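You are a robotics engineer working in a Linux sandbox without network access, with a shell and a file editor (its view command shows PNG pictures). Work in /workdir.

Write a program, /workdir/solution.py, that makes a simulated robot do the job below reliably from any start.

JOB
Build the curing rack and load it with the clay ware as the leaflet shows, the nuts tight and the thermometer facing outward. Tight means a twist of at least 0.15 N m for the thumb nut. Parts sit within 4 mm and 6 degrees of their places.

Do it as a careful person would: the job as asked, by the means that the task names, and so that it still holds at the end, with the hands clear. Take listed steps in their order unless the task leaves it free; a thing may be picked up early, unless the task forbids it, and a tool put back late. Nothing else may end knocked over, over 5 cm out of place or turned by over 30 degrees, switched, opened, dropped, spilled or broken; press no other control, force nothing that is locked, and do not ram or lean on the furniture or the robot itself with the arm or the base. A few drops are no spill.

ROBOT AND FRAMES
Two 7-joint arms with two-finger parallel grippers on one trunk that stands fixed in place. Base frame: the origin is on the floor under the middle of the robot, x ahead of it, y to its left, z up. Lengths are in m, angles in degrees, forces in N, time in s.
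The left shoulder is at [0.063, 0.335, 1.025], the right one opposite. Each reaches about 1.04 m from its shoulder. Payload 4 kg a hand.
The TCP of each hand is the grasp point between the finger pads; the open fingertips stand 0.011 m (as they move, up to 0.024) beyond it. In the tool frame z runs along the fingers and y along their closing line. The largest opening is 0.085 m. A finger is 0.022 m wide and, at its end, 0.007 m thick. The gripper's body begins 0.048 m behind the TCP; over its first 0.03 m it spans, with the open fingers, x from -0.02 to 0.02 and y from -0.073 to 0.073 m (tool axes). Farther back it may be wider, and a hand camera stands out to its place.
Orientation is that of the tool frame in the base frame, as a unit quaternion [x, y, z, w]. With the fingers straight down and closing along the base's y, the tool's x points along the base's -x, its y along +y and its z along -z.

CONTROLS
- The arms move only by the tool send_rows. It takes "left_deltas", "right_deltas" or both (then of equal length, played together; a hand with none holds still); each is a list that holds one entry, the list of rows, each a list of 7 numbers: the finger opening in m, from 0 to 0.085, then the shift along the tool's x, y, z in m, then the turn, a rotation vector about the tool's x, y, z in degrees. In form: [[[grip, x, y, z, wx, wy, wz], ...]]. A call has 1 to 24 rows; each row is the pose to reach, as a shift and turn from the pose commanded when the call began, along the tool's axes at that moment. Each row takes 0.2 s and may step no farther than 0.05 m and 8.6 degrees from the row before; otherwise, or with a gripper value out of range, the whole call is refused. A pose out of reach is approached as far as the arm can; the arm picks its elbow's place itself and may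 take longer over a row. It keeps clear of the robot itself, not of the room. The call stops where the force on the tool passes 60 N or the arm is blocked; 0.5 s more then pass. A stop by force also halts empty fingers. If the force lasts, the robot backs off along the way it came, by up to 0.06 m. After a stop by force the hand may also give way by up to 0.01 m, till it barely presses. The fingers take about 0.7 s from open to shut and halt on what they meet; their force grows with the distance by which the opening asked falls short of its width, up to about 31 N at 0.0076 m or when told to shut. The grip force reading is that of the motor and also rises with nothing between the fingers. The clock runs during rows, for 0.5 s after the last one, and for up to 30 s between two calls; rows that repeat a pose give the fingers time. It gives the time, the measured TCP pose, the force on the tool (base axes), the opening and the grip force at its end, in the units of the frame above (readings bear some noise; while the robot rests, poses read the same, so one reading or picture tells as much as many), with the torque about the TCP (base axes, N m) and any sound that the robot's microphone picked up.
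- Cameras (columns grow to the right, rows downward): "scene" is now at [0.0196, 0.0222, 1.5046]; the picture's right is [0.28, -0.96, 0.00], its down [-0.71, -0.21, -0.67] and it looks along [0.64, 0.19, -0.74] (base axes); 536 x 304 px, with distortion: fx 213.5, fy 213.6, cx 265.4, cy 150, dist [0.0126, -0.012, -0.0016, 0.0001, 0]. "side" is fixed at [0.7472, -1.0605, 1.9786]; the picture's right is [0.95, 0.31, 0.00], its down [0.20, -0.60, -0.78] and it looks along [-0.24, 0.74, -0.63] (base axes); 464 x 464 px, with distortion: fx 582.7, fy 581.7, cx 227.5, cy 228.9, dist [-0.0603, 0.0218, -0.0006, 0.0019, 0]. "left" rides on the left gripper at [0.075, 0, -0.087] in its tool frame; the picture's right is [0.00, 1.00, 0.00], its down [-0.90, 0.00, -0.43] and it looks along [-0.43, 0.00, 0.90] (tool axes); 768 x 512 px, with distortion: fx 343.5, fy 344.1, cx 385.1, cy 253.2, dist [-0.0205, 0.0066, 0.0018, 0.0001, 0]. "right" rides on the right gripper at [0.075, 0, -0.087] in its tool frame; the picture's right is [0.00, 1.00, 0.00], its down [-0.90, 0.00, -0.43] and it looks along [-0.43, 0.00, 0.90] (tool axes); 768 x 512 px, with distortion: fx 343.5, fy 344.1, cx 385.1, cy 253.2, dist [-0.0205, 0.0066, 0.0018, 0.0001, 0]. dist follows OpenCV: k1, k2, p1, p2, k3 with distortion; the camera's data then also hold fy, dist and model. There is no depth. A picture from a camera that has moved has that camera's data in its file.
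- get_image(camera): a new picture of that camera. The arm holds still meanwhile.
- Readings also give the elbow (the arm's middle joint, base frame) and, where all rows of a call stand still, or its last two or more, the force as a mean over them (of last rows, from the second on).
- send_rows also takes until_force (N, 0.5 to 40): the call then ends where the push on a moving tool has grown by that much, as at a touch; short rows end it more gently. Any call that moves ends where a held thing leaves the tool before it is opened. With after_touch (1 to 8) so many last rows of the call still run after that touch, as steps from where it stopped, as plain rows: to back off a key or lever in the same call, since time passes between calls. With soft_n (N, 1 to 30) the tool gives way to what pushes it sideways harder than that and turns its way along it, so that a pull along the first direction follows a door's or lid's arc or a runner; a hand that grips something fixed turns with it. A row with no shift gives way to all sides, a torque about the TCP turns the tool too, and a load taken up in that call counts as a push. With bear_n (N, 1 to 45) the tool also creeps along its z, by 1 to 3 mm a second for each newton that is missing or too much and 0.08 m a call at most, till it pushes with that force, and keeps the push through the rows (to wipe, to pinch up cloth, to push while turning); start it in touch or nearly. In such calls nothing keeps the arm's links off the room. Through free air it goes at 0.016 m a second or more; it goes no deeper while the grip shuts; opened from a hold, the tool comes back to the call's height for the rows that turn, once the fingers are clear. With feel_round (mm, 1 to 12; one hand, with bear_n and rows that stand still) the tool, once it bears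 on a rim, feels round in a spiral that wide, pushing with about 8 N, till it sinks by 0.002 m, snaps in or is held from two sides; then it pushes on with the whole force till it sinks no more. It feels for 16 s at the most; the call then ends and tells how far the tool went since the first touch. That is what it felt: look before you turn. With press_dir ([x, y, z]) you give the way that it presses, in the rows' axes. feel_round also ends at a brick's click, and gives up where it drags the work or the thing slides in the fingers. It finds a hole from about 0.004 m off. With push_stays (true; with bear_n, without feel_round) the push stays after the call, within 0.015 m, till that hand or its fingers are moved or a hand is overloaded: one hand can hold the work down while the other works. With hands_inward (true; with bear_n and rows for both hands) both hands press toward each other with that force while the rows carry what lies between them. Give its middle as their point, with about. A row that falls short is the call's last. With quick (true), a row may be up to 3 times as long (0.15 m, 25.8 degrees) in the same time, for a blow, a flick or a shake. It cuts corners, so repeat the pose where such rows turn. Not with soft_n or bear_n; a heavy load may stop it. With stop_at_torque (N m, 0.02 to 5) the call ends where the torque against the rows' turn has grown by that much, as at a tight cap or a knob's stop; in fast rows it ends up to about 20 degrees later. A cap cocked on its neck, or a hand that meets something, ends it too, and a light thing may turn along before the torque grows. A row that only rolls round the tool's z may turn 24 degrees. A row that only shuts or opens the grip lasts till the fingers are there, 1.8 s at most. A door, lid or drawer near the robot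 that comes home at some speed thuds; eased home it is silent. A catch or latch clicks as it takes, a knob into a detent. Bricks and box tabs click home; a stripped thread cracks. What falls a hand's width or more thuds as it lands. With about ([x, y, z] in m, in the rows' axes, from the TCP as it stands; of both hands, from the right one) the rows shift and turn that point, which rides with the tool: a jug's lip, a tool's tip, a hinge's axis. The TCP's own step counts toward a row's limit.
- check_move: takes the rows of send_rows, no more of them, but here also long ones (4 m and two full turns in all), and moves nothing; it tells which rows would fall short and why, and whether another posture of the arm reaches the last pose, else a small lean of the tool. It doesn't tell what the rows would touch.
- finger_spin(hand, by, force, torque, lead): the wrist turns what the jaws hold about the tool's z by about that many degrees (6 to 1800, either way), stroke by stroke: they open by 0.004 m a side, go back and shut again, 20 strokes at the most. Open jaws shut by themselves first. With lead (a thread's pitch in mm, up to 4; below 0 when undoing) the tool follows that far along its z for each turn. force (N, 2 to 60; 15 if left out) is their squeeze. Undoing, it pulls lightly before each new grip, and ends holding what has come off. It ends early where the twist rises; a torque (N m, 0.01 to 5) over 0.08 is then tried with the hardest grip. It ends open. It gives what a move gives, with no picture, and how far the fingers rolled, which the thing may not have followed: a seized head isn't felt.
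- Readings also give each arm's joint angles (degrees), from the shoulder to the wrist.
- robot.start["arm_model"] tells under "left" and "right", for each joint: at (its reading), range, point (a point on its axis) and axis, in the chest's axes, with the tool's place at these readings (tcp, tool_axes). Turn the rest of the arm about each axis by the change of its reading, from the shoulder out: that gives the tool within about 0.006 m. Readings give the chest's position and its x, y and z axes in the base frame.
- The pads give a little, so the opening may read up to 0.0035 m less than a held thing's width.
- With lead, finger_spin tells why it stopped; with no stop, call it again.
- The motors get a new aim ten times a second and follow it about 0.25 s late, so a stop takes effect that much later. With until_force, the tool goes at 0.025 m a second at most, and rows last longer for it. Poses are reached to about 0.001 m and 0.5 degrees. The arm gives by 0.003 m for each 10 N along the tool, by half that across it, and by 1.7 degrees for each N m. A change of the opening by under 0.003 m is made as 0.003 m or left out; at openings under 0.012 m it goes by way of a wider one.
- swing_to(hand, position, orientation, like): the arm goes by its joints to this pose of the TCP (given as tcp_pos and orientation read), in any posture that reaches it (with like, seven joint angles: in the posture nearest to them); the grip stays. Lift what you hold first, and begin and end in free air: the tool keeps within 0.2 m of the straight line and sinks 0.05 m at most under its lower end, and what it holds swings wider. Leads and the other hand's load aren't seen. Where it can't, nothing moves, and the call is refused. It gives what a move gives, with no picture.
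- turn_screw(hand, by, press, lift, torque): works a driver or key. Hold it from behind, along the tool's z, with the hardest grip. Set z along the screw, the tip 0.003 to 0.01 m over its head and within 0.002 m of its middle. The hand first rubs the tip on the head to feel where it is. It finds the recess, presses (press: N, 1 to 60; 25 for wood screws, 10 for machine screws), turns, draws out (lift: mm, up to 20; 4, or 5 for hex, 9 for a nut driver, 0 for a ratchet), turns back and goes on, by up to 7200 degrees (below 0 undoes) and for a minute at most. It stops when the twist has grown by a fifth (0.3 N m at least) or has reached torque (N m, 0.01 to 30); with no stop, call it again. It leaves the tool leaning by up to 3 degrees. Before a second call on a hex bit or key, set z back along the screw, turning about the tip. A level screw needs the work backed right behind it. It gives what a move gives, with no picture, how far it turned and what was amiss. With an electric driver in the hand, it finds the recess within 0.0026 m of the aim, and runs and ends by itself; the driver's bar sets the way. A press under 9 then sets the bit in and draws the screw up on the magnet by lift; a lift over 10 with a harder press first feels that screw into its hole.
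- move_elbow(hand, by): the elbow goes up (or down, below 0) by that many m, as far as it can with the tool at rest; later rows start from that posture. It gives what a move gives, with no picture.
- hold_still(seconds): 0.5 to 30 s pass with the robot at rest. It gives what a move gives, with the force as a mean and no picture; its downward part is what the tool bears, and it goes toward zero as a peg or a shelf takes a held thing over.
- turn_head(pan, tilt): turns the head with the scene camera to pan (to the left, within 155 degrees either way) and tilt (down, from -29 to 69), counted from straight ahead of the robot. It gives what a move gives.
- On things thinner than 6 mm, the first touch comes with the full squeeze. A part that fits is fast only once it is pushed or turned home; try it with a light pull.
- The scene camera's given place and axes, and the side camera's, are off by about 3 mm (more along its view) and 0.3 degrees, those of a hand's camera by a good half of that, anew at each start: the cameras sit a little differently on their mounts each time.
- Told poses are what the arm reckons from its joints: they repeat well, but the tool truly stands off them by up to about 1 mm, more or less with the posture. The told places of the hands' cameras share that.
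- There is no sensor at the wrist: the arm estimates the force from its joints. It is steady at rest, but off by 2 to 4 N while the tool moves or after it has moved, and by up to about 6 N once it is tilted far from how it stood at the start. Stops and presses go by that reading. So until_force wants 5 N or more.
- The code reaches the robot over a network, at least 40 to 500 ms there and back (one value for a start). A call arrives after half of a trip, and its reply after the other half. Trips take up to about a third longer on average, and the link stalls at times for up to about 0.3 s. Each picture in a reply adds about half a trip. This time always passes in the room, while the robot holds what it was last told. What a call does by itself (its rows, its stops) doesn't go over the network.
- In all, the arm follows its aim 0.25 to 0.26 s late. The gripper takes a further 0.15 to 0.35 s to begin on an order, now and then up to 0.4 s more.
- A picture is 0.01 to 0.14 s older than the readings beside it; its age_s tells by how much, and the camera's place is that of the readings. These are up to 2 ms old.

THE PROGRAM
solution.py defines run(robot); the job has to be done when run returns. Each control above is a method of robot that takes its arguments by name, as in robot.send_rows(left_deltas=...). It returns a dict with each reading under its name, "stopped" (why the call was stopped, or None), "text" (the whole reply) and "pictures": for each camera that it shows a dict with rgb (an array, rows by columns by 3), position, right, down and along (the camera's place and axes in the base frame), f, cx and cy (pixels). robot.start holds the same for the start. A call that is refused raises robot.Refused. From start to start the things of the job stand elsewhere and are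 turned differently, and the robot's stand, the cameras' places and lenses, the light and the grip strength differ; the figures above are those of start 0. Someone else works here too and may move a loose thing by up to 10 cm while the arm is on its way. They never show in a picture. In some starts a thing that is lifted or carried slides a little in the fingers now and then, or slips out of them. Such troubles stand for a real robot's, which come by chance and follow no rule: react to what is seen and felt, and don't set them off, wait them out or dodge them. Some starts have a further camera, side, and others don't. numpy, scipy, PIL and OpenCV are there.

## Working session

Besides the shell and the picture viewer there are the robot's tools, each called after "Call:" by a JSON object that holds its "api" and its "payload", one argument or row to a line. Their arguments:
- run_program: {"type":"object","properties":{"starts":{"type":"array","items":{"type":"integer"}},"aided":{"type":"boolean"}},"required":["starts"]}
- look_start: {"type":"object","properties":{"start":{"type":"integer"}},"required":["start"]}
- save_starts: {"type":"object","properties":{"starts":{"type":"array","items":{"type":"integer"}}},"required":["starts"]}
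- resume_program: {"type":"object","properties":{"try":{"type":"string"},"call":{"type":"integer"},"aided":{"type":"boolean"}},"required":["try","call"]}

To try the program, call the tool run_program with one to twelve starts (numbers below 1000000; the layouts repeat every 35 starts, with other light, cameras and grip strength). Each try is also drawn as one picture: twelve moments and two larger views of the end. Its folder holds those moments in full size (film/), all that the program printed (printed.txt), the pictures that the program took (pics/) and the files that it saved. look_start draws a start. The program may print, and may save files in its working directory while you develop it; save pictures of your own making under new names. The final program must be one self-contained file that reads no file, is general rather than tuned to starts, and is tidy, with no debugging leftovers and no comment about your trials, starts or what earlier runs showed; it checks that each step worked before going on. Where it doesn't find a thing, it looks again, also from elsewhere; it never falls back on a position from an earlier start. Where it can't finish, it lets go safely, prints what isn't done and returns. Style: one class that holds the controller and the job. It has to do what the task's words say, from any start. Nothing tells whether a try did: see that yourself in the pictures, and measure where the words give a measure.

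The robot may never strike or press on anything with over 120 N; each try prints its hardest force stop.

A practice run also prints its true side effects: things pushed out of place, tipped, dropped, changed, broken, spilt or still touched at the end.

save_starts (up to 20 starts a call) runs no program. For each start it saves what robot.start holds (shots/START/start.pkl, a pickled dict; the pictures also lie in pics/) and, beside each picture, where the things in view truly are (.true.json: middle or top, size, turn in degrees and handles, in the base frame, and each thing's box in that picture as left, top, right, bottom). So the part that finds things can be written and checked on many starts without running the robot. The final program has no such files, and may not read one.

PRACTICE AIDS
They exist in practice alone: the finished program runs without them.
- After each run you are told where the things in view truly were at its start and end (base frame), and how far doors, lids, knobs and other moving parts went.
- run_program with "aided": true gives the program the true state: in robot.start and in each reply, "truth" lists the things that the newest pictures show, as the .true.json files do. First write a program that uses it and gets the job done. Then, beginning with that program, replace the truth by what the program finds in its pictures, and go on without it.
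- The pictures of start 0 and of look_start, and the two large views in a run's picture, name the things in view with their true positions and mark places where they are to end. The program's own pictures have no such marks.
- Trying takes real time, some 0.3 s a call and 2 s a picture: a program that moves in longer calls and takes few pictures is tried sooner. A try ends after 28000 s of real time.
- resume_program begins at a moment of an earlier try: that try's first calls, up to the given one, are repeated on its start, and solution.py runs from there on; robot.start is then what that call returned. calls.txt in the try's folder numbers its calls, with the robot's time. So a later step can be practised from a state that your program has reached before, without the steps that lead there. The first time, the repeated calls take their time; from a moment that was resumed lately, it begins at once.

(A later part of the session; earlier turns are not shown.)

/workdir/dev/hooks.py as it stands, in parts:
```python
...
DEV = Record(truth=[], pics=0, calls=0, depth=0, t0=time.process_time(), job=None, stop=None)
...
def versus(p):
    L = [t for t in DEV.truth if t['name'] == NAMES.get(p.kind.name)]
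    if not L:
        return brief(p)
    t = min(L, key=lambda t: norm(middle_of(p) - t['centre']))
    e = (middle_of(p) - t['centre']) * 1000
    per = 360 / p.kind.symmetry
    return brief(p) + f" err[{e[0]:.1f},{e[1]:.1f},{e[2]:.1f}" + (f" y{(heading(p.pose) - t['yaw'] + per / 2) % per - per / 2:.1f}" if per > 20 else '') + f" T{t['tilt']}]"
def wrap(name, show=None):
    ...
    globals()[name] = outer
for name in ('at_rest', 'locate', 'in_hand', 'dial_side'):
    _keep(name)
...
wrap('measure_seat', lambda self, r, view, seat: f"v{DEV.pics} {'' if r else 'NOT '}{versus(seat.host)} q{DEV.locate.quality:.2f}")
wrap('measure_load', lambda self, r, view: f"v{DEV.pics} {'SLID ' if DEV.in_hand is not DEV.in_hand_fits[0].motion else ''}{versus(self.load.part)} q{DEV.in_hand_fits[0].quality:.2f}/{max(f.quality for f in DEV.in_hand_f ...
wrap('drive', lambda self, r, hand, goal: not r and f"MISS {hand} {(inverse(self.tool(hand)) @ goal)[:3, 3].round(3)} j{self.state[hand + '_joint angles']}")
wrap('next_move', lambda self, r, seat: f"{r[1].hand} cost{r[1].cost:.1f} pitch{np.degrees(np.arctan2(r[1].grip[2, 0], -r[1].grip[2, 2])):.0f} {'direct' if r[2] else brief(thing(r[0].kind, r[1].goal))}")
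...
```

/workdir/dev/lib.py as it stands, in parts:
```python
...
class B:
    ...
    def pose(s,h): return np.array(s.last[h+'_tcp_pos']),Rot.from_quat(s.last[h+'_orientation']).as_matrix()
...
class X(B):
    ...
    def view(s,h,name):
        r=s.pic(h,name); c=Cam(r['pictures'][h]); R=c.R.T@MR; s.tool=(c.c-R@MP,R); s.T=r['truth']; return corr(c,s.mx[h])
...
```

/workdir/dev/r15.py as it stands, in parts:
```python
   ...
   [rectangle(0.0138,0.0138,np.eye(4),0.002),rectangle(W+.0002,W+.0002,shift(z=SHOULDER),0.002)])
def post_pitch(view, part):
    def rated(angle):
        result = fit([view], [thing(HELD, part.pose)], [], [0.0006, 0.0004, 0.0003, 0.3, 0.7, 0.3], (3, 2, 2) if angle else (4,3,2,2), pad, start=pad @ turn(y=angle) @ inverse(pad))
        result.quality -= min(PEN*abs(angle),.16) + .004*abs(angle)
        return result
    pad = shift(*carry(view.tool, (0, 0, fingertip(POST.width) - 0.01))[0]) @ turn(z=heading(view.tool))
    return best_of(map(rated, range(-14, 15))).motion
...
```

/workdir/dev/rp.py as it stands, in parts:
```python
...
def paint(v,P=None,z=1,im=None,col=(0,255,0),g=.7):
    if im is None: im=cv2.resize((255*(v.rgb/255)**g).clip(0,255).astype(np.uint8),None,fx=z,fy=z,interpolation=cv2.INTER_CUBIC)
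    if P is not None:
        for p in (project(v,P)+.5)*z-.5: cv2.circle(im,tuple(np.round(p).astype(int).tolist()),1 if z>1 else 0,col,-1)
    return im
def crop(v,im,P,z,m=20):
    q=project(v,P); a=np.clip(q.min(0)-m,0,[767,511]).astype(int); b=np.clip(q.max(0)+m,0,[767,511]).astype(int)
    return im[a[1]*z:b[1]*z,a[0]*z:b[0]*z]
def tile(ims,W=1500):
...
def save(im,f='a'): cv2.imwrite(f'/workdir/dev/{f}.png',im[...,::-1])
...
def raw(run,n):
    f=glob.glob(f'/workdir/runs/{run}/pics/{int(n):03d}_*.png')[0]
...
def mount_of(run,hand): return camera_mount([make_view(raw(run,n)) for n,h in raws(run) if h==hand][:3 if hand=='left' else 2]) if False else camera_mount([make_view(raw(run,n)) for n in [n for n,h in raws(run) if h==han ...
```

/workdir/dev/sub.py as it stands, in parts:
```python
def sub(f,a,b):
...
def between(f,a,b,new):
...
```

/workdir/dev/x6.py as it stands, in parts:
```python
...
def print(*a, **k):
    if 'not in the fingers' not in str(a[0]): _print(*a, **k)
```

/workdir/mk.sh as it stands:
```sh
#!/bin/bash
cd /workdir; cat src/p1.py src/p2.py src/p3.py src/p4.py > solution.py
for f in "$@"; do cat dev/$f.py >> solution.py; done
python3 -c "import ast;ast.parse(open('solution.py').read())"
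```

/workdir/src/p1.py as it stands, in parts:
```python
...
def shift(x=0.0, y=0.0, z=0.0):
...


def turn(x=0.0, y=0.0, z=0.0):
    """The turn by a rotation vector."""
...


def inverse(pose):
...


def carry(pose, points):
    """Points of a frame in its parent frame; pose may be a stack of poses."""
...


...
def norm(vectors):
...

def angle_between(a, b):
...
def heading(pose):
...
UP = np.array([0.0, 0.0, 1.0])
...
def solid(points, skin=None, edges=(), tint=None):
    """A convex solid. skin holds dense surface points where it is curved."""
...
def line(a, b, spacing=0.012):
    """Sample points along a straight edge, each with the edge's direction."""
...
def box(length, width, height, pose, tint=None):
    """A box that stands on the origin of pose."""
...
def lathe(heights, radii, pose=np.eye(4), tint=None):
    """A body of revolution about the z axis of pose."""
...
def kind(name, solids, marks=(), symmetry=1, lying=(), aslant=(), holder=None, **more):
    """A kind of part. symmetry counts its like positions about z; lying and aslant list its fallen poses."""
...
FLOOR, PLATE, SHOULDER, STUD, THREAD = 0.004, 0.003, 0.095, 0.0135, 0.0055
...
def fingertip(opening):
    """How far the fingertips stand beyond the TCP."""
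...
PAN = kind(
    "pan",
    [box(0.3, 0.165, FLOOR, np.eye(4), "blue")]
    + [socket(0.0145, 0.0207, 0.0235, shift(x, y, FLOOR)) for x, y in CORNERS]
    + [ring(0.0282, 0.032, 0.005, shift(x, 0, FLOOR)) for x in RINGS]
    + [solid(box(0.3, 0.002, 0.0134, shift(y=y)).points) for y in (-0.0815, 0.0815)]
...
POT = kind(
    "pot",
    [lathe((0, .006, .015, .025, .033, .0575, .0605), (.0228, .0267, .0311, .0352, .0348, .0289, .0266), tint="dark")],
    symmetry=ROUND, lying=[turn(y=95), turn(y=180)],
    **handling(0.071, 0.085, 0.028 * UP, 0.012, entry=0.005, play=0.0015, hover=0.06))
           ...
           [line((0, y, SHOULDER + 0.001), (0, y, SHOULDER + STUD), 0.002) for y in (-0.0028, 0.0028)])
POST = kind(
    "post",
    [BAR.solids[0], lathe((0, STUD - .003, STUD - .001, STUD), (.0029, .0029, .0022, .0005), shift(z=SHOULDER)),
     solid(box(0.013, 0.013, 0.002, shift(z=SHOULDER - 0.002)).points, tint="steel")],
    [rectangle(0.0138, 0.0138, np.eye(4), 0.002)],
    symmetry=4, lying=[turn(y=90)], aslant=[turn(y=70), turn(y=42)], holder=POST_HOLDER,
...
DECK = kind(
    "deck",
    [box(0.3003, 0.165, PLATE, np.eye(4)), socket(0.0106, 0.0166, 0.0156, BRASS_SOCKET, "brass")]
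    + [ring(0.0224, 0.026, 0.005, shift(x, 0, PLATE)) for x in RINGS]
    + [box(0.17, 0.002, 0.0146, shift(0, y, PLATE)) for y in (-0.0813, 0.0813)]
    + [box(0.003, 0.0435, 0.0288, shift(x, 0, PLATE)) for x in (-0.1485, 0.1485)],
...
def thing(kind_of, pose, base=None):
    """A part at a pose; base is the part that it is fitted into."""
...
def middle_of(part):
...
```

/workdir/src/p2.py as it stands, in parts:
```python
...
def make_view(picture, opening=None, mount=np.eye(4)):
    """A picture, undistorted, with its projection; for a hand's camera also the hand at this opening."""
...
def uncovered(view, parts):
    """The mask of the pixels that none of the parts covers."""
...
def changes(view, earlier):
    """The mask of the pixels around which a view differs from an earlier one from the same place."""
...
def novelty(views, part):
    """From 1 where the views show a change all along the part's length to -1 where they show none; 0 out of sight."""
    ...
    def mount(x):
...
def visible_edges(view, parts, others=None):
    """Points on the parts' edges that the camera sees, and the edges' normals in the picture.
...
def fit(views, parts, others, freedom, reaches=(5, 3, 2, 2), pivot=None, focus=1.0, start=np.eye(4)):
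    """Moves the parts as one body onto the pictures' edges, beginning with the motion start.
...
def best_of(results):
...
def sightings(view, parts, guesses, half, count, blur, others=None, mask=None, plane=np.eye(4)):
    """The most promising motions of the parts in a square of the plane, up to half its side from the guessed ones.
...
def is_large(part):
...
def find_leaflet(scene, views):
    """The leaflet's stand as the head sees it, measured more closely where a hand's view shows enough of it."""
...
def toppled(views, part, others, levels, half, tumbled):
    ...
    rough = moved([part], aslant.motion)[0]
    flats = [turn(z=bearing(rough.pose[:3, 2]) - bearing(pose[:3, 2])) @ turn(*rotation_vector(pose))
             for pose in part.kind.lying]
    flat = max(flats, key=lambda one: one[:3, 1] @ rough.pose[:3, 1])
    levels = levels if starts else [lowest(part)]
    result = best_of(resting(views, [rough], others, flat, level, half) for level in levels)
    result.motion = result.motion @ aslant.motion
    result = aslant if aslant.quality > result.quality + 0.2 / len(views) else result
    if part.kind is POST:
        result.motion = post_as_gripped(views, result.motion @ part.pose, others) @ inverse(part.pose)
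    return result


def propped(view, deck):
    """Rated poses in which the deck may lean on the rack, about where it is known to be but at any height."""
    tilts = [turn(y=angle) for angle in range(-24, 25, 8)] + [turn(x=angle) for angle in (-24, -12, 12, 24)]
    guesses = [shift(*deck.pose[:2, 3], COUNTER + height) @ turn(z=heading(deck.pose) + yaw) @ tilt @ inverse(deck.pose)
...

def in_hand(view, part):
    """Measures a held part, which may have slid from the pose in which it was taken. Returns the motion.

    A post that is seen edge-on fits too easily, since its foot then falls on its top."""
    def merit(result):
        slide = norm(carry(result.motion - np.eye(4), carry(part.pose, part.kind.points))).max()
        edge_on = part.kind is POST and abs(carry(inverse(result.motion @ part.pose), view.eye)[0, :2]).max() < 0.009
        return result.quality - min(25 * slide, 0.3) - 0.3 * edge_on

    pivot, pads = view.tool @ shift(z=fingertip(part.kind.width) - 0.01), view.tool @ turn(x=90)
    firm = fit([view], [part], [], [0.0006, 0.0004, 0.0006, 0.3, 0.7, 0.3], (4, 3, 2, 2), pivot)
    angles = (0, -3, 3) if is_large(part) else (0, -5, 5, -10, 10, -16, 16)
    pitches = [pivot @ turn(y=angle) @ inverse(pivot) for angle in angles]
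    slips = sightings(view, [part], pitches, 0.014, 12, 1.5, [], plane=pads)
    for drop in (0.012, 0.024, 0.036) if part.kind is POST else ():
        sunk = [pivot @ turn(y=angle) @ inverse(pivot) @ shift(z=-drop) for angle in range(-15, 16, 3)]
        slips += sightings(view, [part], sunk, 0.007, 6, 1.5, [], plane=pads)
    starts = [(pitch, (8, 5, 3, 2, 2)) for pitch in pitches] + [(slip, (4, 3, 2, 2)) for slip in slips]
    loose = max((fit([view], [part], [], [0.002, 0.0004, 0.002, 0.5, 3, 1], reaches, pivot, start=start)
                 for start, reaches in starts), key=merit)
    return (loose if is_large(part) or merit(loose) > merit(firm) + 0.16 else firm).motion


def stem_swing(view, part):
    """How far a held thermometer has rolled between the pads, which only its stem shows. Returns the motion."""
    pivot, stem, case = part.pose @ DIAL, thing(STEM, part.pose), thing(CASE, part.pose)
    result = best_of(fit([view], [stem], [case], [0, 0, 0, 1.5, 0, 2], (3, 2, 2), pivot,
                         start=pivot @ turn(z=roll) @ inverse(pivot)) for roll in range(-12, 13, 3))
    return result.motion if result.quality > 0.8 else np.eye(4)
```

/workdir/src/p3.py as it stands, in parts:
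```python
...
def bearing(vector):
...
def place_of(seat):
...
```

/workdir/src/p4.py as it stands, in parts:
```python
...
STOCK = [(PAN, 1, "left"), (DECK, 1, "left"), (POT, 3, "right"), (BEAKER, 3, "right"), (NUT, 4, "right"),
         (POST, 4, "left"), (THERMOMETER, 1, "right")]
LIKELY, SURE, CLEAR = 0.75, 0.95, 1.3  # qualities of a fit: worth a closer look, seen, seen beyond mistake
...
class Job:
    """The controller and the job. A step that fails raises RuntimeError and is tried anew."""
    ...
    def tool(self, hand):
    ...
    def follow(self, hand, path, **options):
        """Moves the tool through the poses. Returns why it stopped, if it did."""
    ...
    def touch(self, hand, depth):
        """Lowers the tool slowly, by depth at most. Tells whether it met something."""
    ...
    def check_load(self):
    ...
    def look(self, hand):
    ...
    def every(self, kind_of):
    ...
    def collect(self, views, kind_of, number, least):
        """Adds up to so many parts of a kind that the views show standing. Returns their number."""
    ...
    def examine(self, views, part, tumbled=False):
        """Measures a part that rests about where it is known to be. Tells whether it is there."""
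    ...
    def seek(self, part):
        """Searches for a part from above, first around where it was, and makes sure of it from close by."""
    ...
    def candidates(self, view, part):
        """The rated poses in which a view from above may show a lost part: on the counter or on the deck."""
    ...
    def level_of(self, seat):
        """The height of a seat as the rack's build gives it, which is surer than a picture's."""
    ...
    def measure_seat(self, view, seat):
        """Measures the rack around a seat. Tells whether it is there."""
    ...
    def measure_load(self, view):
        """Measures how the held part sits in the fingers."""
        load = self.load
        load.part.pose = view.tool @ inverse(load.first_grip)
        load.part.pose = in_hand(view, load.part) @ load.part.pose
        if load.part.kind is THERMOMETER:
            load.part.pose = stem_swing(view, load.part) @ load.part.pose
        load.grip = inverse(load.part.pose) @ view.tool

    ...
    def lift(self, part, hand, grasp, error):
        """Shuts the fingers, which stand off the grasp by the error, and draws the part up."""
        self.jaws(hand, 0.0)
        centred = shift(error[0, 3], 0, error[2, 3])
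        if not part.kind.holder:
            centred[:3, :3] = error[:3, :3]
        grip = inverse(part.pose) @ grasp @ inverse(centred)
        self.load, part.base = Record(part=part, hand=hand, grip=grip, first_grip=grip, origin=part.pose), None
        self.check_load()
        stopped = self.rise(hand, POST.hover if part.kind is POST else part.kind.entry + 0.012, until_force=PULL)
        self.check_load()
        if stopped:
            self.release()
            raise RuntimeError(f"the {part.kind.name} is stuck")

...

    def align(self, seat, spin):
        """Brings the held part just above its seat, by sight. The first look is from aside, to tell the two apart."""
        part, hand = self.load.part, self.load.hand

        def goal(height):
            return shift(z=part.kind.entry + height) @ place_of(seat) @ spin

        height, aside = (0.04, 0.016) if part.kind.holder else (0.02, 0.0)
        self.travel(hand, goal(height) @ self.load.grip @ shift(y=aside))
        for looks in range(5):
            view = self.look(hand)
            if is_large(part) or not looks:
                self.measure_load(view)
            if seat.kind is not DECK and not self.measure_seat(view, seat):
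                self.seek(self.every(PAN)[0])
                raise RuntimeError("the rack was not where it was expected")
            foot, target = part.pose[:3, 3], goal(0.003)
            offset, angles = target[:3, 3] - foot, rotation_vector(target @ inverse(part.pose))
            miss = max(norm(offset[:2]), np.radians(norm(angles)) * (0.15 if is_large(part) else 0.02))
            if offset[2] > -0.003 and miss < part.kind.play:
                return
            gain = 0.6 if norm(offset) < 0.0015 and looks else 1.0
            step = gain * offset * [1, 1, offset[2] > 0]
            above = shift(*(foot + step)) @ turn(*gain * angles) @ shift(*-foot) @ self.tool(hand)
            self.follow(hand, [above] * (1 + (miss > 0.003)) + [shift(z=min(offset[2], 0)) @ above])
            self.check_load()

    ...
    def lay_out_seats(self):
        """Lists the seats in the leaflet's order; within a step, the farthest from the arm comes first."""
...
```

```bash
cd /workdir/dev && export OMP_NUM_THREADS=1 OPENBLAS_NUM_THREADS=1 && python3 - <<'EOF'
s=open('r15.py').read()
a=s.index('HELD='); b=s.index('def post_pitch')
s=s[:a]+'''NF,NT=int(sys.argv[4]),int(sys.argv[5])
def across(x,z,n,w=.0055): return np.c_[np.full(n,x),np.linspace(-w,w,n),np.full(n,z),np.tile((0,1,0),(n,1))]
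HELD=kind("post",[solid(box(W,W,SHOULDER,np.eye(4)).points),lathe((0,STUD-.001),(.0028,.0028),shift(z=SHOULDER))],
   [across(s*.0069,0,NF) for s in (1,-1)]+[across(s*.0067,SHOULDER,NT) for s in (1,-1)]+[line((s*.0067,t*.0067,0),(s*.0067,t*.0067,.02),.005) for s in (1,-1) for t in (1,-1)])
'''+s[b:]
s=s.replace('''    pad = shift''','''    part=thing(POST,part.pose@turn(z=90*round(heading(inverse(part.pose)@view.tool@turn(z=90))/90)+90))
    pad = shift''')
open('r15.py','w').write(s)
EOF
for a in ".0134 .02 24 10" ".0134 .01 24 10" ".0134 .02 40 10" ".0134 .02 24 20" ".0134 .04 24 10"; do echo $a; (python3 r15.py 0 $a > o1.txt &) ; python3 r15.py 1 $a > o2.txt; sleep 3; tail -qn2 o1.txt o2.txt; done; cat o1.txt o2.txt
```

```text
.0134 .02 24 10
0 44 median [0.96 0.32 0.01 0.05 0.16] bad 3 4 0
1 44 median [1.17 0.55 0.01 0.12 0.15] bad 3 10 2
0 43 median [0.99 0.43 0.   0.03 0.16] bad 3 3 0
1 43 median [0.99 0.37 0.03 0.12 0.15] bad 3 6 1
.0134 .01 24 10
0 44 median [0.96 0.32 0.   0.05 0.16] bad 3 4 0
1 44 median [1.14 0.56 0.01 0.12 0.15] bad 3 9 2
0 43 median [0.98 0.43 0.   0.04 0.17] bad 3 3 0
1 43 median [1.02 0.4  0.04 0.12 0.16] bad 3 6 1
.0134 .02 40 10
0 44 median [0.96 0.3  0.02 0.05 0.17] bad 3 3 0
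1 44 median [1.16 0.55 0.04 0.13 0.15] bad 3 8 1
0 43 median [0.99 0.42 0.   0.04 0.16] bad 3 3 0
1 43 median [0.99 0.4  0.05 0.12 0.15] bad 3 6 1
.0134 .02 24 20
0 44 median [0.95 0.37 0.   0.06 0.15] bad 3 6 1
1 44 median [1.17 0.65 0.   0.12 0.14] bad 3 10 4
0 43 median [0.97 0.48 0.   0.03 0.16] bad 3 3 0
1 43 median [1.02 0.55 0.03 0.13 0.14] bad 3 9 4
.0134 .04 24 10
0 44 median [0.96 0.3  0.01 0.05 0.15] bad 3 3 0
1 44 median [1.1  0.6  0.01 0.12 0.14] bad 3 10 3
0 43 median [0.99 0.43 0.   0.03 0.15] bad 3 3 0
1 43 median [1.   0.36 0.02 0.12 0.14] bad 3 6 1
028_start0 33 pitch0 k0 s12 T0 | [0.7 0.1 0.1] t0.1 foot[0. 0.]
028_start0 33 pitch0 k1 s12 T0 | [ 1.  -0.3 -0.1] t0.6 foot[0. 0.]
036_start3 173 pitch0 k0 s8 T1 | [-6.2  0.6  0.1] t7.6 foot[0. 0.]
036_start3 173 pitch0 k1 s8 T1 | [-5.6  0.1 -0.6] t5.5 foot[0. 0.]
038_start74 56 pitch20 k1 s1 T0 | [ 1.4 -1.4  0.8] t17.7 foot[-13.2   0.2]
038_start76 57 pitch20 k0 s20 T5 | [ 0.7  3.4 -0. ] t0.8 foot[0. 0.]
038_start76 57 pitch20 k1 s20 T5 | [0.8 4.3 0.8] t0.4 foot[0. 0.]
038_start76 67 pitch20 k0 s8 T4 | [1.8 6.9 0. ] t11.7 foot[0. 0.]
038_start76 67 pitch20 k1 s8 T4 | [2.1 7.8 0.1] t6.3 foot[0. 0.]
038_start76 92 pitch-50 k1 s1 T0 | [0.5 1.1 1.3] t2.1 foot[-0.3  0.1]
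038_start78 57 pitch20 k1 s1 T0 | [-1.2  1.   0.5] t2.5 foot[-3.4  0.1]
039_start72 51 pitch-30 k1 s2 T0 | [0.3 1.1 1.1] t1.6 foot[-0.5 -0. ]
039_start81 44 pitch10 k1 s1 T0 | [-2.1 -0.6  0.6] t1.8 foot[ 0.3 -0.1]
039_start81 57 pitch-20 k1 s2 T0 | [-0.8 -1.2  0.5] t1.9 foot[-0.3  0. ]
039_start84 46 pitch10 k1 s2 T0 | [-0.3  0.9  1.7] t2.2 foot[-2.9  0.2]
041_start114 174 pitch10 k0 s10 T1 | [-1.5  1.1  0.1] t0.6 foot[0. 0.]
041_start114 174 pitch10 k1 s10 T1 | [-1.6  1.1  0.2] t0.7 foot[0. 0.]
0 44 median [0.96 0.3  0.01 0.05 0.15] bad 3 3 0
1 44 median [1.1  0.6  0.01 0.12 0.14] bad 3 10 3
028_start0 54 pitch10 k1 s2 T0 | [0.5 0.8 2.1] t2.5 foot[ 0.6 -0. ]
036_start3 169 pitch0 k0 s9 T0 | [-6.6  1.   0.1] t7.6 foot[0. 0.]
036_start3 169 pitch0 k1 s9 T0 | [-6.7  1.   0.5] t8.4 foot[0. 0.]
038_start76 62 pitch20 k0 s21 T6 | [1.8 6.8 0.1] t13.9 foot[0. 0.]
038_start76 62 pitch20 k1 s21 T6 | [2.  7.3 0.8] t14.4 foot[0. 0.]
038_start76 72 pitch20 k0 s7 T3 | [0.4 6.3 0. ] t10.5 foot[0. 0.]
038_start76 72 pitch20 k1 s7 T3 | [0.5 6.7 0.2] t6.7 foot[0. 0.]
039_start72 33 pitch10 k1 s0 T0 | [-1.9  0.3  0.1] t2.0 foot[0.4 0.1]
039_start81 50 pitch10 k1 s1 T0 | [-1.7 -1.   1.3] t3.8 foot[-4.3  0.2]
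041_start114 140 pitch10 k0 s24 T1 | [-0.3 -0.6 -0. ] t0.6 foot[0. 0.]
041_start114 140 pitch10 k1 s24 T1 | [ 0.3 -0.9 -0.2] t1.2 foot[0. 0.]
0 43 median [0.99 0.43 0.   0.03 0.15] bad 3 3 0
1 43 median [1.   0.36 0.02 0.12 0.14] bad 3 6 1
```

```bash
cd /workdir/dev && export OMP_NUM_THREADS=1 OPENBLAS_NUM_THREADS=1 && cat sub.py && python3 - <<'EOF'
from sub import *
sub(p1,'''POST = kind(
    "post",''','''HELD_POST = kind(
    "held post",
    [solid(box(0.0134, 0.0134, SHOULDER, np.eye(4)).points), lathe((0, STUD - .001), (.0028, .0028), shift(z=SHOULDER))],
    [line((x, -0.006, 0), (x, 0.006, 0), 0.0005) for x in (-0.0069, 0.0069) for _ in range(2)]
    + [line((x, -0.0067, SHOULDER), (x, 0.0067, SHOULDER), 0.0016) for x in (-0.0067, 0.0067)]
    + [line((x, y, 0), (x, y, 0.02), 0.005) for x in (-0.0067, 0.0067) for y in (-0.0067, 0.0067)])
POST = kind(
    "post",''')
between(p2,'def in_hand(view, part):','def stem_swing','''def in_hand(view, part):
    """Measures a held part, which may have slid from the pose in which it was taken. Returns the motion."""
    def merit(result):
        slide = norm(carry(result.motion - np.eye(4), carry(part.pose, part.kind.points))).max()
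        return result.quality - min(25 * slide, 0.3)

    pivot = view.tool @ shift(z=fingertip(part.kind.width) - 0.01)
    firm = fit([view], [part], [], [0.0006, 0.0004, 0.0006, 0.3, 0.7, 0.3], (4, 3, 2, 2), pivot)
    angles = (0, -3, 3) if is_large(part) else (0, -5, 5, -10, 10, -16, 16)
    pitches = [pivot @ turn(y=angle) @ inverse(pivot) for angle in angles]
    slips = sightings(view, [part], pitches, 0.014, 12, 1.5, [], plane=view.tool @ turn(x=90))
    starts = [(pitch, (8, 5, 3, 2, 2)) for pitch in pitches] + [(slip, (4, 3, 2, 2)) for slip in slips]
    loose = max((fit([view], [part], [], [0.002, 0.0004, 0.002, 0.5, 3, 1], reaches, pivot, start=start)
                 for start, reaches in starts), key=merit)
    return (loose if is_large(part) or merit(loose) > merit(firm) + 0.16 else firm).motion


def post_pitch(view, part):
    """Measures how a held post, whose foot is at a known height, has swung between the pads. Returns the motion."""
    def rated(angle):
        result = fit([bare], [post], [], [0.0006, 0.0004, 0.0003, 0.3, 0.7, 0.3], (3, 2, 2) if angle else (4, 3, 2, 2),
                     pad, start=pad @ turn(y=angle) @ inverse(pad))
        result.quality -= min(0.02 * abs(angle), 0.16) + 0.004 * abs(angle)
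        return result

    bare = Record(**dict(vars(view), hand=[], clear=uncovered(view, []), maps={}))
    post = thing(HELD_POST, max((part.pose @ spin for spin in POST.spins), key=lambda one: one[:3, 1] @ view.tool[:3, 1]))
    pad = shift(*carry(view.tool, (fingertip(POST.width) - 0.01) * UP)[0]) @ turn(z=heading(view.tool))
    return best_of(map(rated, range(-14, 15))).motion


''')
EOF
sed -i 's/^def post_pitch(view, part):/def post_pitch0(view, part):/' r15.py; (python3 r15.py 0 .0134 .02 40 10 > o1.txt &) ; python3 r15.py 1 .0134 .02 40 10 > o2.txt; sleep 3; tail -qn2 o1.txt o2.txt
```

```text
def sub(f,a,b):
    s=open(f).read(); assert s.count(a)==1,(f,a,s.count(a)); open(f,'w').write(s.replace(a,b))
def between(f,a,b,new):
    s=open(f).read(); i=s.index(a); j=s.index(b,i); open(f,'w').write(s[:i]+new+s[j:])
p1,p2,p3,p4=[f'/workdir/src/p{i}.py' for i in (1,2,3,4)]
0 44 median [0.96 0.32 0.02 0.05 0.18] bad 3 3 0
1 44 median [1.16 0.54 0.04 0.14 0.18] bad 3 8 2
0 43 median [0.99 0.42 0.   0.04 0.17] bad 3 3 0
1 43 median [0.99 0.39 0.05 0.12 0.17] bad 3 6 1
```

```bash
cd /workdir/dev && export OMP_NUM_THREADS=1 OPENBLAS_NUM_THREADS=1 && python3 - <<'EOF'
from sub import *
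between(p1,'HELD_POST = kind(','POST = kind(\n    "post"','''HELD_POST = kind(
    "held post",
    [solid(box(0.0134, 0.0134, SHOULDER, np.eye(4)).points), lathe((0, 0.0125), (.0028, .0028), shift(z=SHOULDER))],
    [line((x, 0, 0), (x, y, 0), 0.0003) for x in (-0.0069, 0.0069) for y in (-0.0061, 0.0061)]
    + [line((x, -0.0067, SHOULDER), (x, 0.0067, SHOULDER), 0.0016) for x in (-0.0067, 0.0067)]
    + [line((x, y, 0), (x, y, 0.02), 0.005) for x in (-0.0067, 0.0067) for y in (-0.0067, 0.0067)])
''')
sub(p2,'''    post = thing(HELD_POST, max((part.pose @ spin for spin in POST.spins), key=lambda one: one[:3, 1] @ view.tool[:3, 1]))
''','''    post = thing(HELD_POST, max(part.pose @ POST.spins, key=lambda pose: pose[:3, 1] @ view.tool[:3, 1]))
''')
sub(p4,'''        load.part.pose = in_hand(view, load.part) @ load.part.pose
''','''        load.part.pose = (post_pitch if load.gauged else in_hand)(view, load.part) @ load.part.pose
''')
sub(p4,'''        self.load, part.base = Record(part=part, hand=hand, grip=grip, first_grip=grip, origin=part.pose), None
''','''        self.load = Record(part=part, hand=hand, grip=grip, first_grip=grip, origin=part.pose, gauged=False)
        part.base = None
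''')
sub(p4,'''    def align(self, seat, spin):''','''    def sight_seat(self, view, seat):
        """Measures the seat that the held part is to go into."""
        if seat.kind is not DECK and not self.measure_seat(view, seat):
            self.seek(self.every(PAN)[0])
            raise RuntimeError("the rack was not where it was expected")

    def gauge(self, seat):
        """Touches the rim of the socket with the held post, since a picture can't tell how far that has slid."""
        load, start = self.load, self.tool(self.load.hand)
        self.sight_seat(self.look(load.hand), seat)
        way = (place_of(seat) - load.part.pose)[:3, 3] + 0.008 * start[:3, 1]
        self.follow(load.hand, [shift(*way[:2]) @ start])
        load.gauged = self.touch(load.hand, 0.008 - way[2] - POST.entry)
        self.check_load()
        excess = load.part.pose[2, 3] - self.level_of(seat) - POST.entry
        slide = excess + (load.grip - load.first_grip)[2, 3]
        if load.gauged and abs(slide) > 0.002:
            load.first_grip = shift(z=slide) @ load.first_grip
        self.follow(load.hand, [shift(z=0.006) @ self.tool(load.hand), shift(z=max(excess, 0)) @ start])

    def align(self, seat, spin):''')
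sub(p4,'''        for looks in range(5):
            view = self.look(hand)
            if is_large(part) or not looks:
                self.measure_load(view)
            if seat.kind is not DECK and not self.measure_seat(view, seat):
                self.seek(self.every(PAN)[0])
                raise RuntimeError("the rack was not where it was expected")
''','''        if part.kind is POST:
            self.gauge(seat)
        for looks in range(5):
            view = self.look(hand)
            if is_large(part) or not looks:
                self.measure_load(view)
            self.sight_seat(view, seat)
''')
sub('hooks.py',"for name in ('at_rest', 'locate', 'in_hand', 'dial_side'):","for name in ('at_rest', 'locate', 'in_hand', 'dial_side', 'post_pitch'):")
s=open('hooks.py').read()
a=s.index("wrap('measure_load'"); b=s.index("wrap('drive'")
s=s[:a]+'''def show_load(self, r, view):
    inn = ((inverse(self.load.grip) @ np.r_[self.load.part.kind.middle, 1])[:3] * 1000).round(1)
    if self.load.gauged:
        return f"v{DEV.pics} {'SLID ' if DEV.post_pitch is not DEV.post_pitch_fits[14].motion else ''}{versus(self.load.part)} q{DEV.post_pitch_fits[14].quality:.2f}/{max(f.quality for f in DEV.post_pitch_fits):.2f} in{inn}"
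    return f"v{DEV.pics} {'SLID ' if DEV.in_hand is not DEV.in_hand_fits[0].motion else ''}{versus(self.load.part)} q{DEV.in_hand_fits[0].quality:.2f}/{max(f.quality for f in DEV.in_hand_fits):.2f} in{inn}"
wrap('measure_load', show_load)
wrap('gauge', lambda self, r, seat: f"{self.load.gauged} grip {self.load.grip[2, 3]:.4f} first {self.load.first_grip[2, 3]:.4f}")
'''+s[b:]
open('hooks.py','w').write(s)
EOF
grep -n "first_grip" *.py | grep -v hooks | cut -c1-200
cat > r16.py <<'EOF'
from rp import *
run='041_start114'
class Rb:
    start={}
    class Refused(Exception): pass
def rebuild():
    J=Job(Rb()); views={}
    for h,ns in (('left',(10,15,20)),('right',(29,34))):
        J.mount[h]=mount_of(run,h); views[h]=[make_view(raw(run,n),.085,J.mount[h]) for n in ns]
    J.things+=find_leaflet(make_view(raw(run,5)),views['left']+views['right'])
    for k,n,side in STOCK:
        n-=J.collect(views[side],k,n,SURE); n-=J.collect(views['left']+views['right'],k,n,LIKELY) if n else 0
    J.lay_out_seats()
    for s,p in zip(J.seats,J.every(POT)): s.part,s.done,p.base,p.pose=p,True,s.host,place_of(s)
    return J
if __name__=='__main__':
    J=rebuild(); index={id(t):i for i,t in enumerate(J.things)}
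    pickle.dump((J.mount,[([n for n,k in globals().items() if k is t.kind][0],t.pose,index.get(id(t.base))) for t in J.things]),open('r16.pkl','wb'))
    for t in J.things: print(t.kind.name,middle_of(t),round(heading(t.pose)))
EOF
python3 r16.py
```

```text
mkres.py:21:        self.load = Record(part=self.things[i], hand=hand, grip=grip, first_grip=first, origin=origin)
res.py:14:        self.load = Record(part=self.things[i], hand=hand, grip=grip, first_grip=first, origin=origin)
leaflet [0.7627 0.1251 1.0462] 0
pan [0.4778 0.0865 0.9283] 48
deck [0.6094 0.4379 0.9404] 0
pot [0.5344 0.1486 0.9488] 48
pot [0.4778 0.0865 0.9488] 48
pot [0.4212 0.0244 0.9488] 48
beaker [ 0.4726 -0.2535  0.9505] 0
beaker [ 0.5873 -0.2653  0.9505] 0
beaker [ 0.6907 -0.2688  0.9507] 0
nut [ 0.471  -0.3328  0.9325] 0
nut [ 0.6446 -0.3385  0.9325] 0
nut [ 0.5287 -0.3348  0.9325] 0
nut [ 0.5868 -0.3367  0.9325] 0
post [0.564  0.5618 0.9793] -1
holder [0.564  0.5618 0.9351] -1
post [0.6335 0.5621 0.9793] 1
holder [0.6335 0.5621 0.9351] 1
post [0.4951 0.5624 0.9793] 1
holder [0.4951 0.5624 0.935 ] 1
post [0.7039 0.5624 0.9793] -2
holder [0.7039 0.5624 0.9351] -2
thermometer [ 0.7155 -0.3355  0.9581] -91
holder [ 0.7155 -0.3355  0.9319] -91
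```

```bash
cd /workdir/dev && export OMP_NUM_THREADS=1 OPENBLAS_NUM_THREADS=1 && sed -i 's/first_grip=first, origin=origin)/first_grip=first, origin=origin, gauged=False)/' mkres.py && cat > r17.py <<'EOF'
from r16 import *
def job():
    J=Job(Rb()); J.mount,T=pickle.load(open('r16.pkl','rb'))
    J.things=[thing(globals()[n],p) for n,p,b in T]
    for t,(n,p,b) in zip(J.things,T): t.base=None if b is None else J.things[b]
    post=min(J.every(POST),key=lambda p:p.pose[0,3]); post.base=None
    post.pose=shift(.616,.138,.928)@turn(z=48)
    return J,post
def V(J,n,w=.085): return make_view(raw(run,n),w,J.mount['left'])
def brief(p): return f"{middle_of(p).round(4)} b{bearing(p.pose[:3,2]):.0f} t{angle_between(p.pose[:3,2],UP):.0f}"
if __name__=='__main__':
    J,post=job(); comp=[]; leads=[]; last=middle_of(post)[:2]
    post.pose=shift(*last)@turn(z=48)
    for a,b in ((189,123),(193,128)):
        v=V(J,a); v.changed=changes(v,V(J,b)); comp.append(v); leads+=J.candidates(v,post)
    for r,p in sorted(leads,key=lambda l:-l[0]):
        t=thing(POST,p); print(f'{r:.2f} nov {novelty(comp,t):.2f} promise {r+(novelty(comp,t)-min(norm(p[:2,3]-last),.3))/2:.2f}',brief(t))
    ims=[paint(V(J,n,w),None,1) for n,w in ((184,.04),(186,.085),(193,.085),(197,.085),(202,.085),(204,.085))]
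    ims[2][comp[1].changed>0,0]=255
    save(tile(ims,1600),'a')
EOF
python3 r17.py
```

```text
1.45 nov 1.00 promise 1.93 [0.534  0.1303 0.9319] b-133 t90
1.41 nov 1.00 promise 1.87 [0.5893 0.1632 0.9322] b-43 t90
1.17 nov 1.00 promise 1.66 [0.5736 0.182  0.9698] b134 t42
1.14 nov 1.00 promise 1.56 [0.6667 0.2393 0.95  ] b-91 t70
1.13 nov 1.00 promise 1.59 [0.5849 0.1645 0.932 ] b-46 t90
1.12 nov 1.00 promise 1.58 [0.5871 0.164  0.9499] b-44 t70
1.06 nov 1.00 promise 1.49 [0.6659 0.2466 0.9699] b-93 t42
1.06 nov 1.00 promise 1.48 [0.5564 0.2077 0.9501] b-45 t70
1.03 nov 1.00 promise 1.49 [0.6062 0.2111 0.9319] b180 t90
1.03 nov 0.83 promise 1.39 [0.6653 0.2464 0.9793] b0 t0
1.02 nov 1.00 promise 1.48 [0.5337 0.1563 0.95  ] b-122 t70
1.01 nov 1.00 promise 1.51 [0.6057 0.167  0.9699] b134 t42
0.97 nov 0.58 promise 1.19 [0.6647 0.0499 0.97  ] b92 t42
0.93 nov 1.00 promise 1.39 [0.6061 0.2096 0.9319] b180 t90
0.92 nov 1.00 promise 1.41 [0.5964 0.1608 0.9793] b0 t0
0.90 nov 1.00 promise 1.36 [0.6691 0.2018 0.9791] b0 t0
0.89 nov 1.00 promise 1.33 [0.5501 0.0255 0.95  ] b180 t70
0.83 nov 1.00 promise 1.31 [0.6171 0.1548 0.9698] b-180 t42
0.82 nov 0.83 promise 1.19 [0.5467 0.06   0.9792] b0 t0
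0.82 nov 1.00 promise 1.26 [0.6087 0.0579 0.95  ] b67 t70
0.79 nov 1.00 promise 1.27 [0.6539 0.1527 0.9793] b0 t0
0.70 nov 0.83 promise 1.04 [0.5323 0.2097 0.97  ] b-67 t42
0.68 nov 1.00 promise 1.17 [0.6638 0.1997 0.9498] b47 t70
0.67 nov 1.00 promise 1.13 [0.5577 0.1887 0.9792] b0 t0
```

View /workdir/dev/a.png

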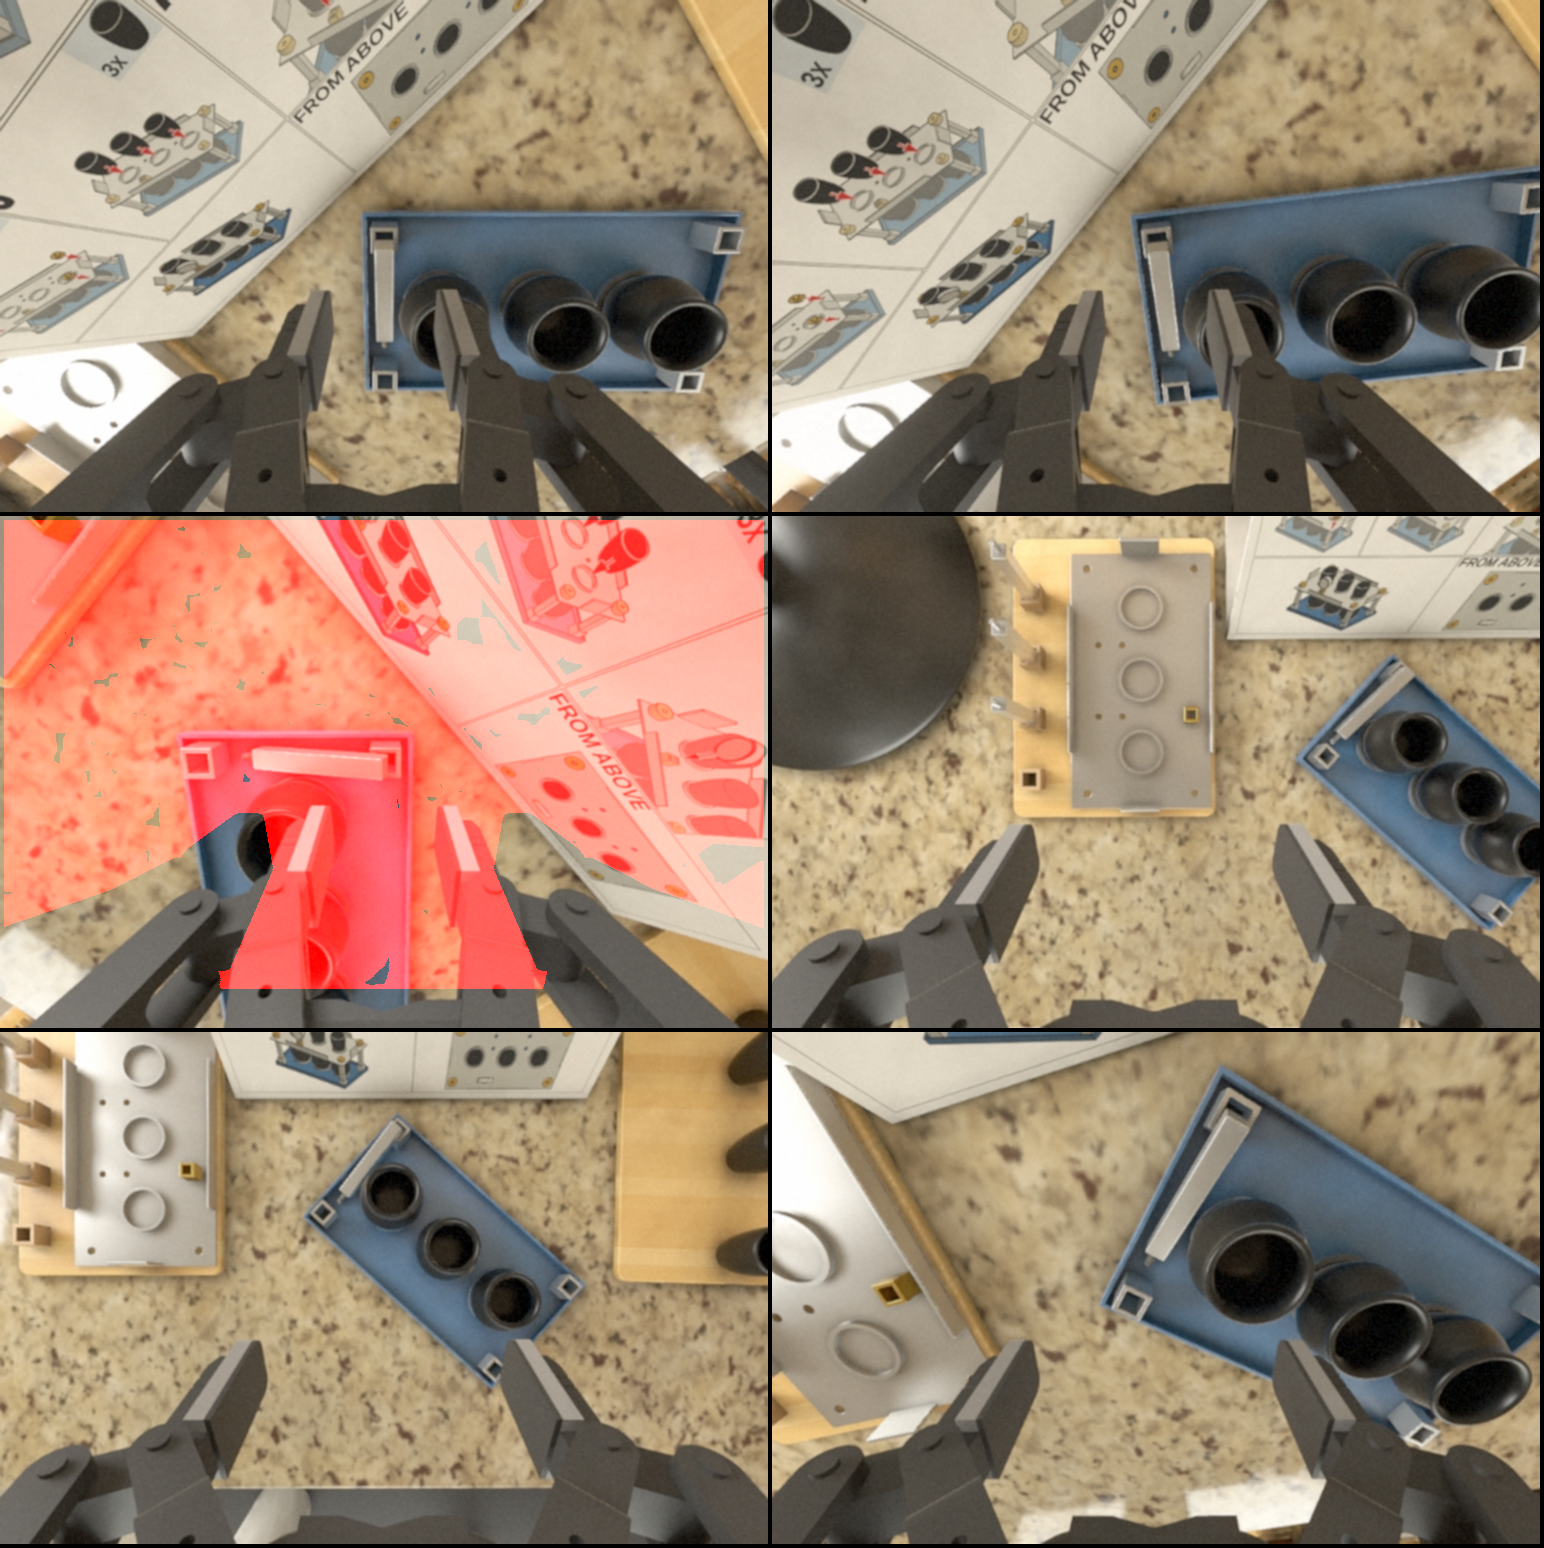

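```bash
cd /workdir/dev && export OMP_NUM_THREADS=1 OPENBLAS_NUM_THREADS=1 && cat > r18.py <<'EOF'
from r17 import *
J,post=job()
v=V(J,184,.04); print('confirm',J.examine([v],post),post.quality,brief(post))
for n in (186,189,193):
    v=V(J,n,.04); print(n,J.examine([v],post),post.quality,brief(post))
comp=[]; leads=[]; last=middle_of(post)[:2]; post.pose=shift(*last)@turn(z=48)
for a,b in ((197,123),(202,128)):
    v=V(J,a); v.changed=changes(v,V(J,b)); comp.append(v); leads+=J.candidates(v,post)
rows=[(r+(novelty(comp,thing(POST,p))-min(norm(p[:2,3]-last),.3))/2,r,p) for r,p in leads]
for pr,r,p in sorted(rows,key=lambda l:-l[0])[:8]:
    t=thing(POST,p); print(f'{r:.2f} nov {novelty(comp,t):.2f} promise {pr:.2f}',brief(t))
post.pose=max(rows,key=lambda l:l[0])[2]
a,b=V(J,204),V(J,207)
print(J.examine([a],post,True),post.quality,brief(post)); p1=thing(POST,post.pose)
print(J.examine([a,b],post,True),post.quality,brief(post),novelty(comp,post))
ims=[paint(v,None,1) for v in comp]
for im,v in zip(ims,comp): im[v.changed>0,0]=255
for v in (a,b):
    im=paint(v,visible_edges(v,[p1],[])[0],3,None,(255,0,0)); im=paint(v,visible_edges(v,[post],[])[0],3,im)
    ims.append(crop(v,im,carry(post.pose,POST.points),3,40))
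save(tile(ims,1600),'a')
EOF
python3 r18.py
```

```text
confirm True 1.1393280483577168 [0.6131 0.1427 0.9728] b0 t0
186 True 1.1599132231433118 [0.6135 0.1415 0.9729] b0 t0
189 False 0.931653996746148 [0.6135 0.1415 0.9729] b0 t0
193 False 0.5476658243557441 [0.6135 0.1415 0.9729] b0 t0
1.36 nov 0.67 promise 1.62 [0.5487 0.2015 0.9319] b-43 t90
1.19 nov 0.83 promise 1.59 [0.5483 0.1137 0.9502] b-134 t70
1.00 nov 1.00 promise 1.48 [0.5535 0.2121 0.9699] b117 t42
0.94 nov 1.00 promise 1.43 [0.5527 0.1826 0.9699] b159 t42
1.03 nov 1.00 promise 1.38 [0.4668 0.4538 0.9526] b-91 t70
0.87 nov 1.00 promise 1.36 [0.5615 0.0977 0.9319] b-130 t90
0.97 nov 1.00 promise 1.32 [0.4675 0.456  0.9501] b-90 t70
0.94 nov 1.00 promise 1.29 [0.4594 0.429  0.9792] b0 t0
True 1.7794273884400078 [0.5819 0.1655 0.9253] b-46 t90
True 1.4034617025639124 [0.5724 0.1752 0.9253] b134 t90 1.0
```

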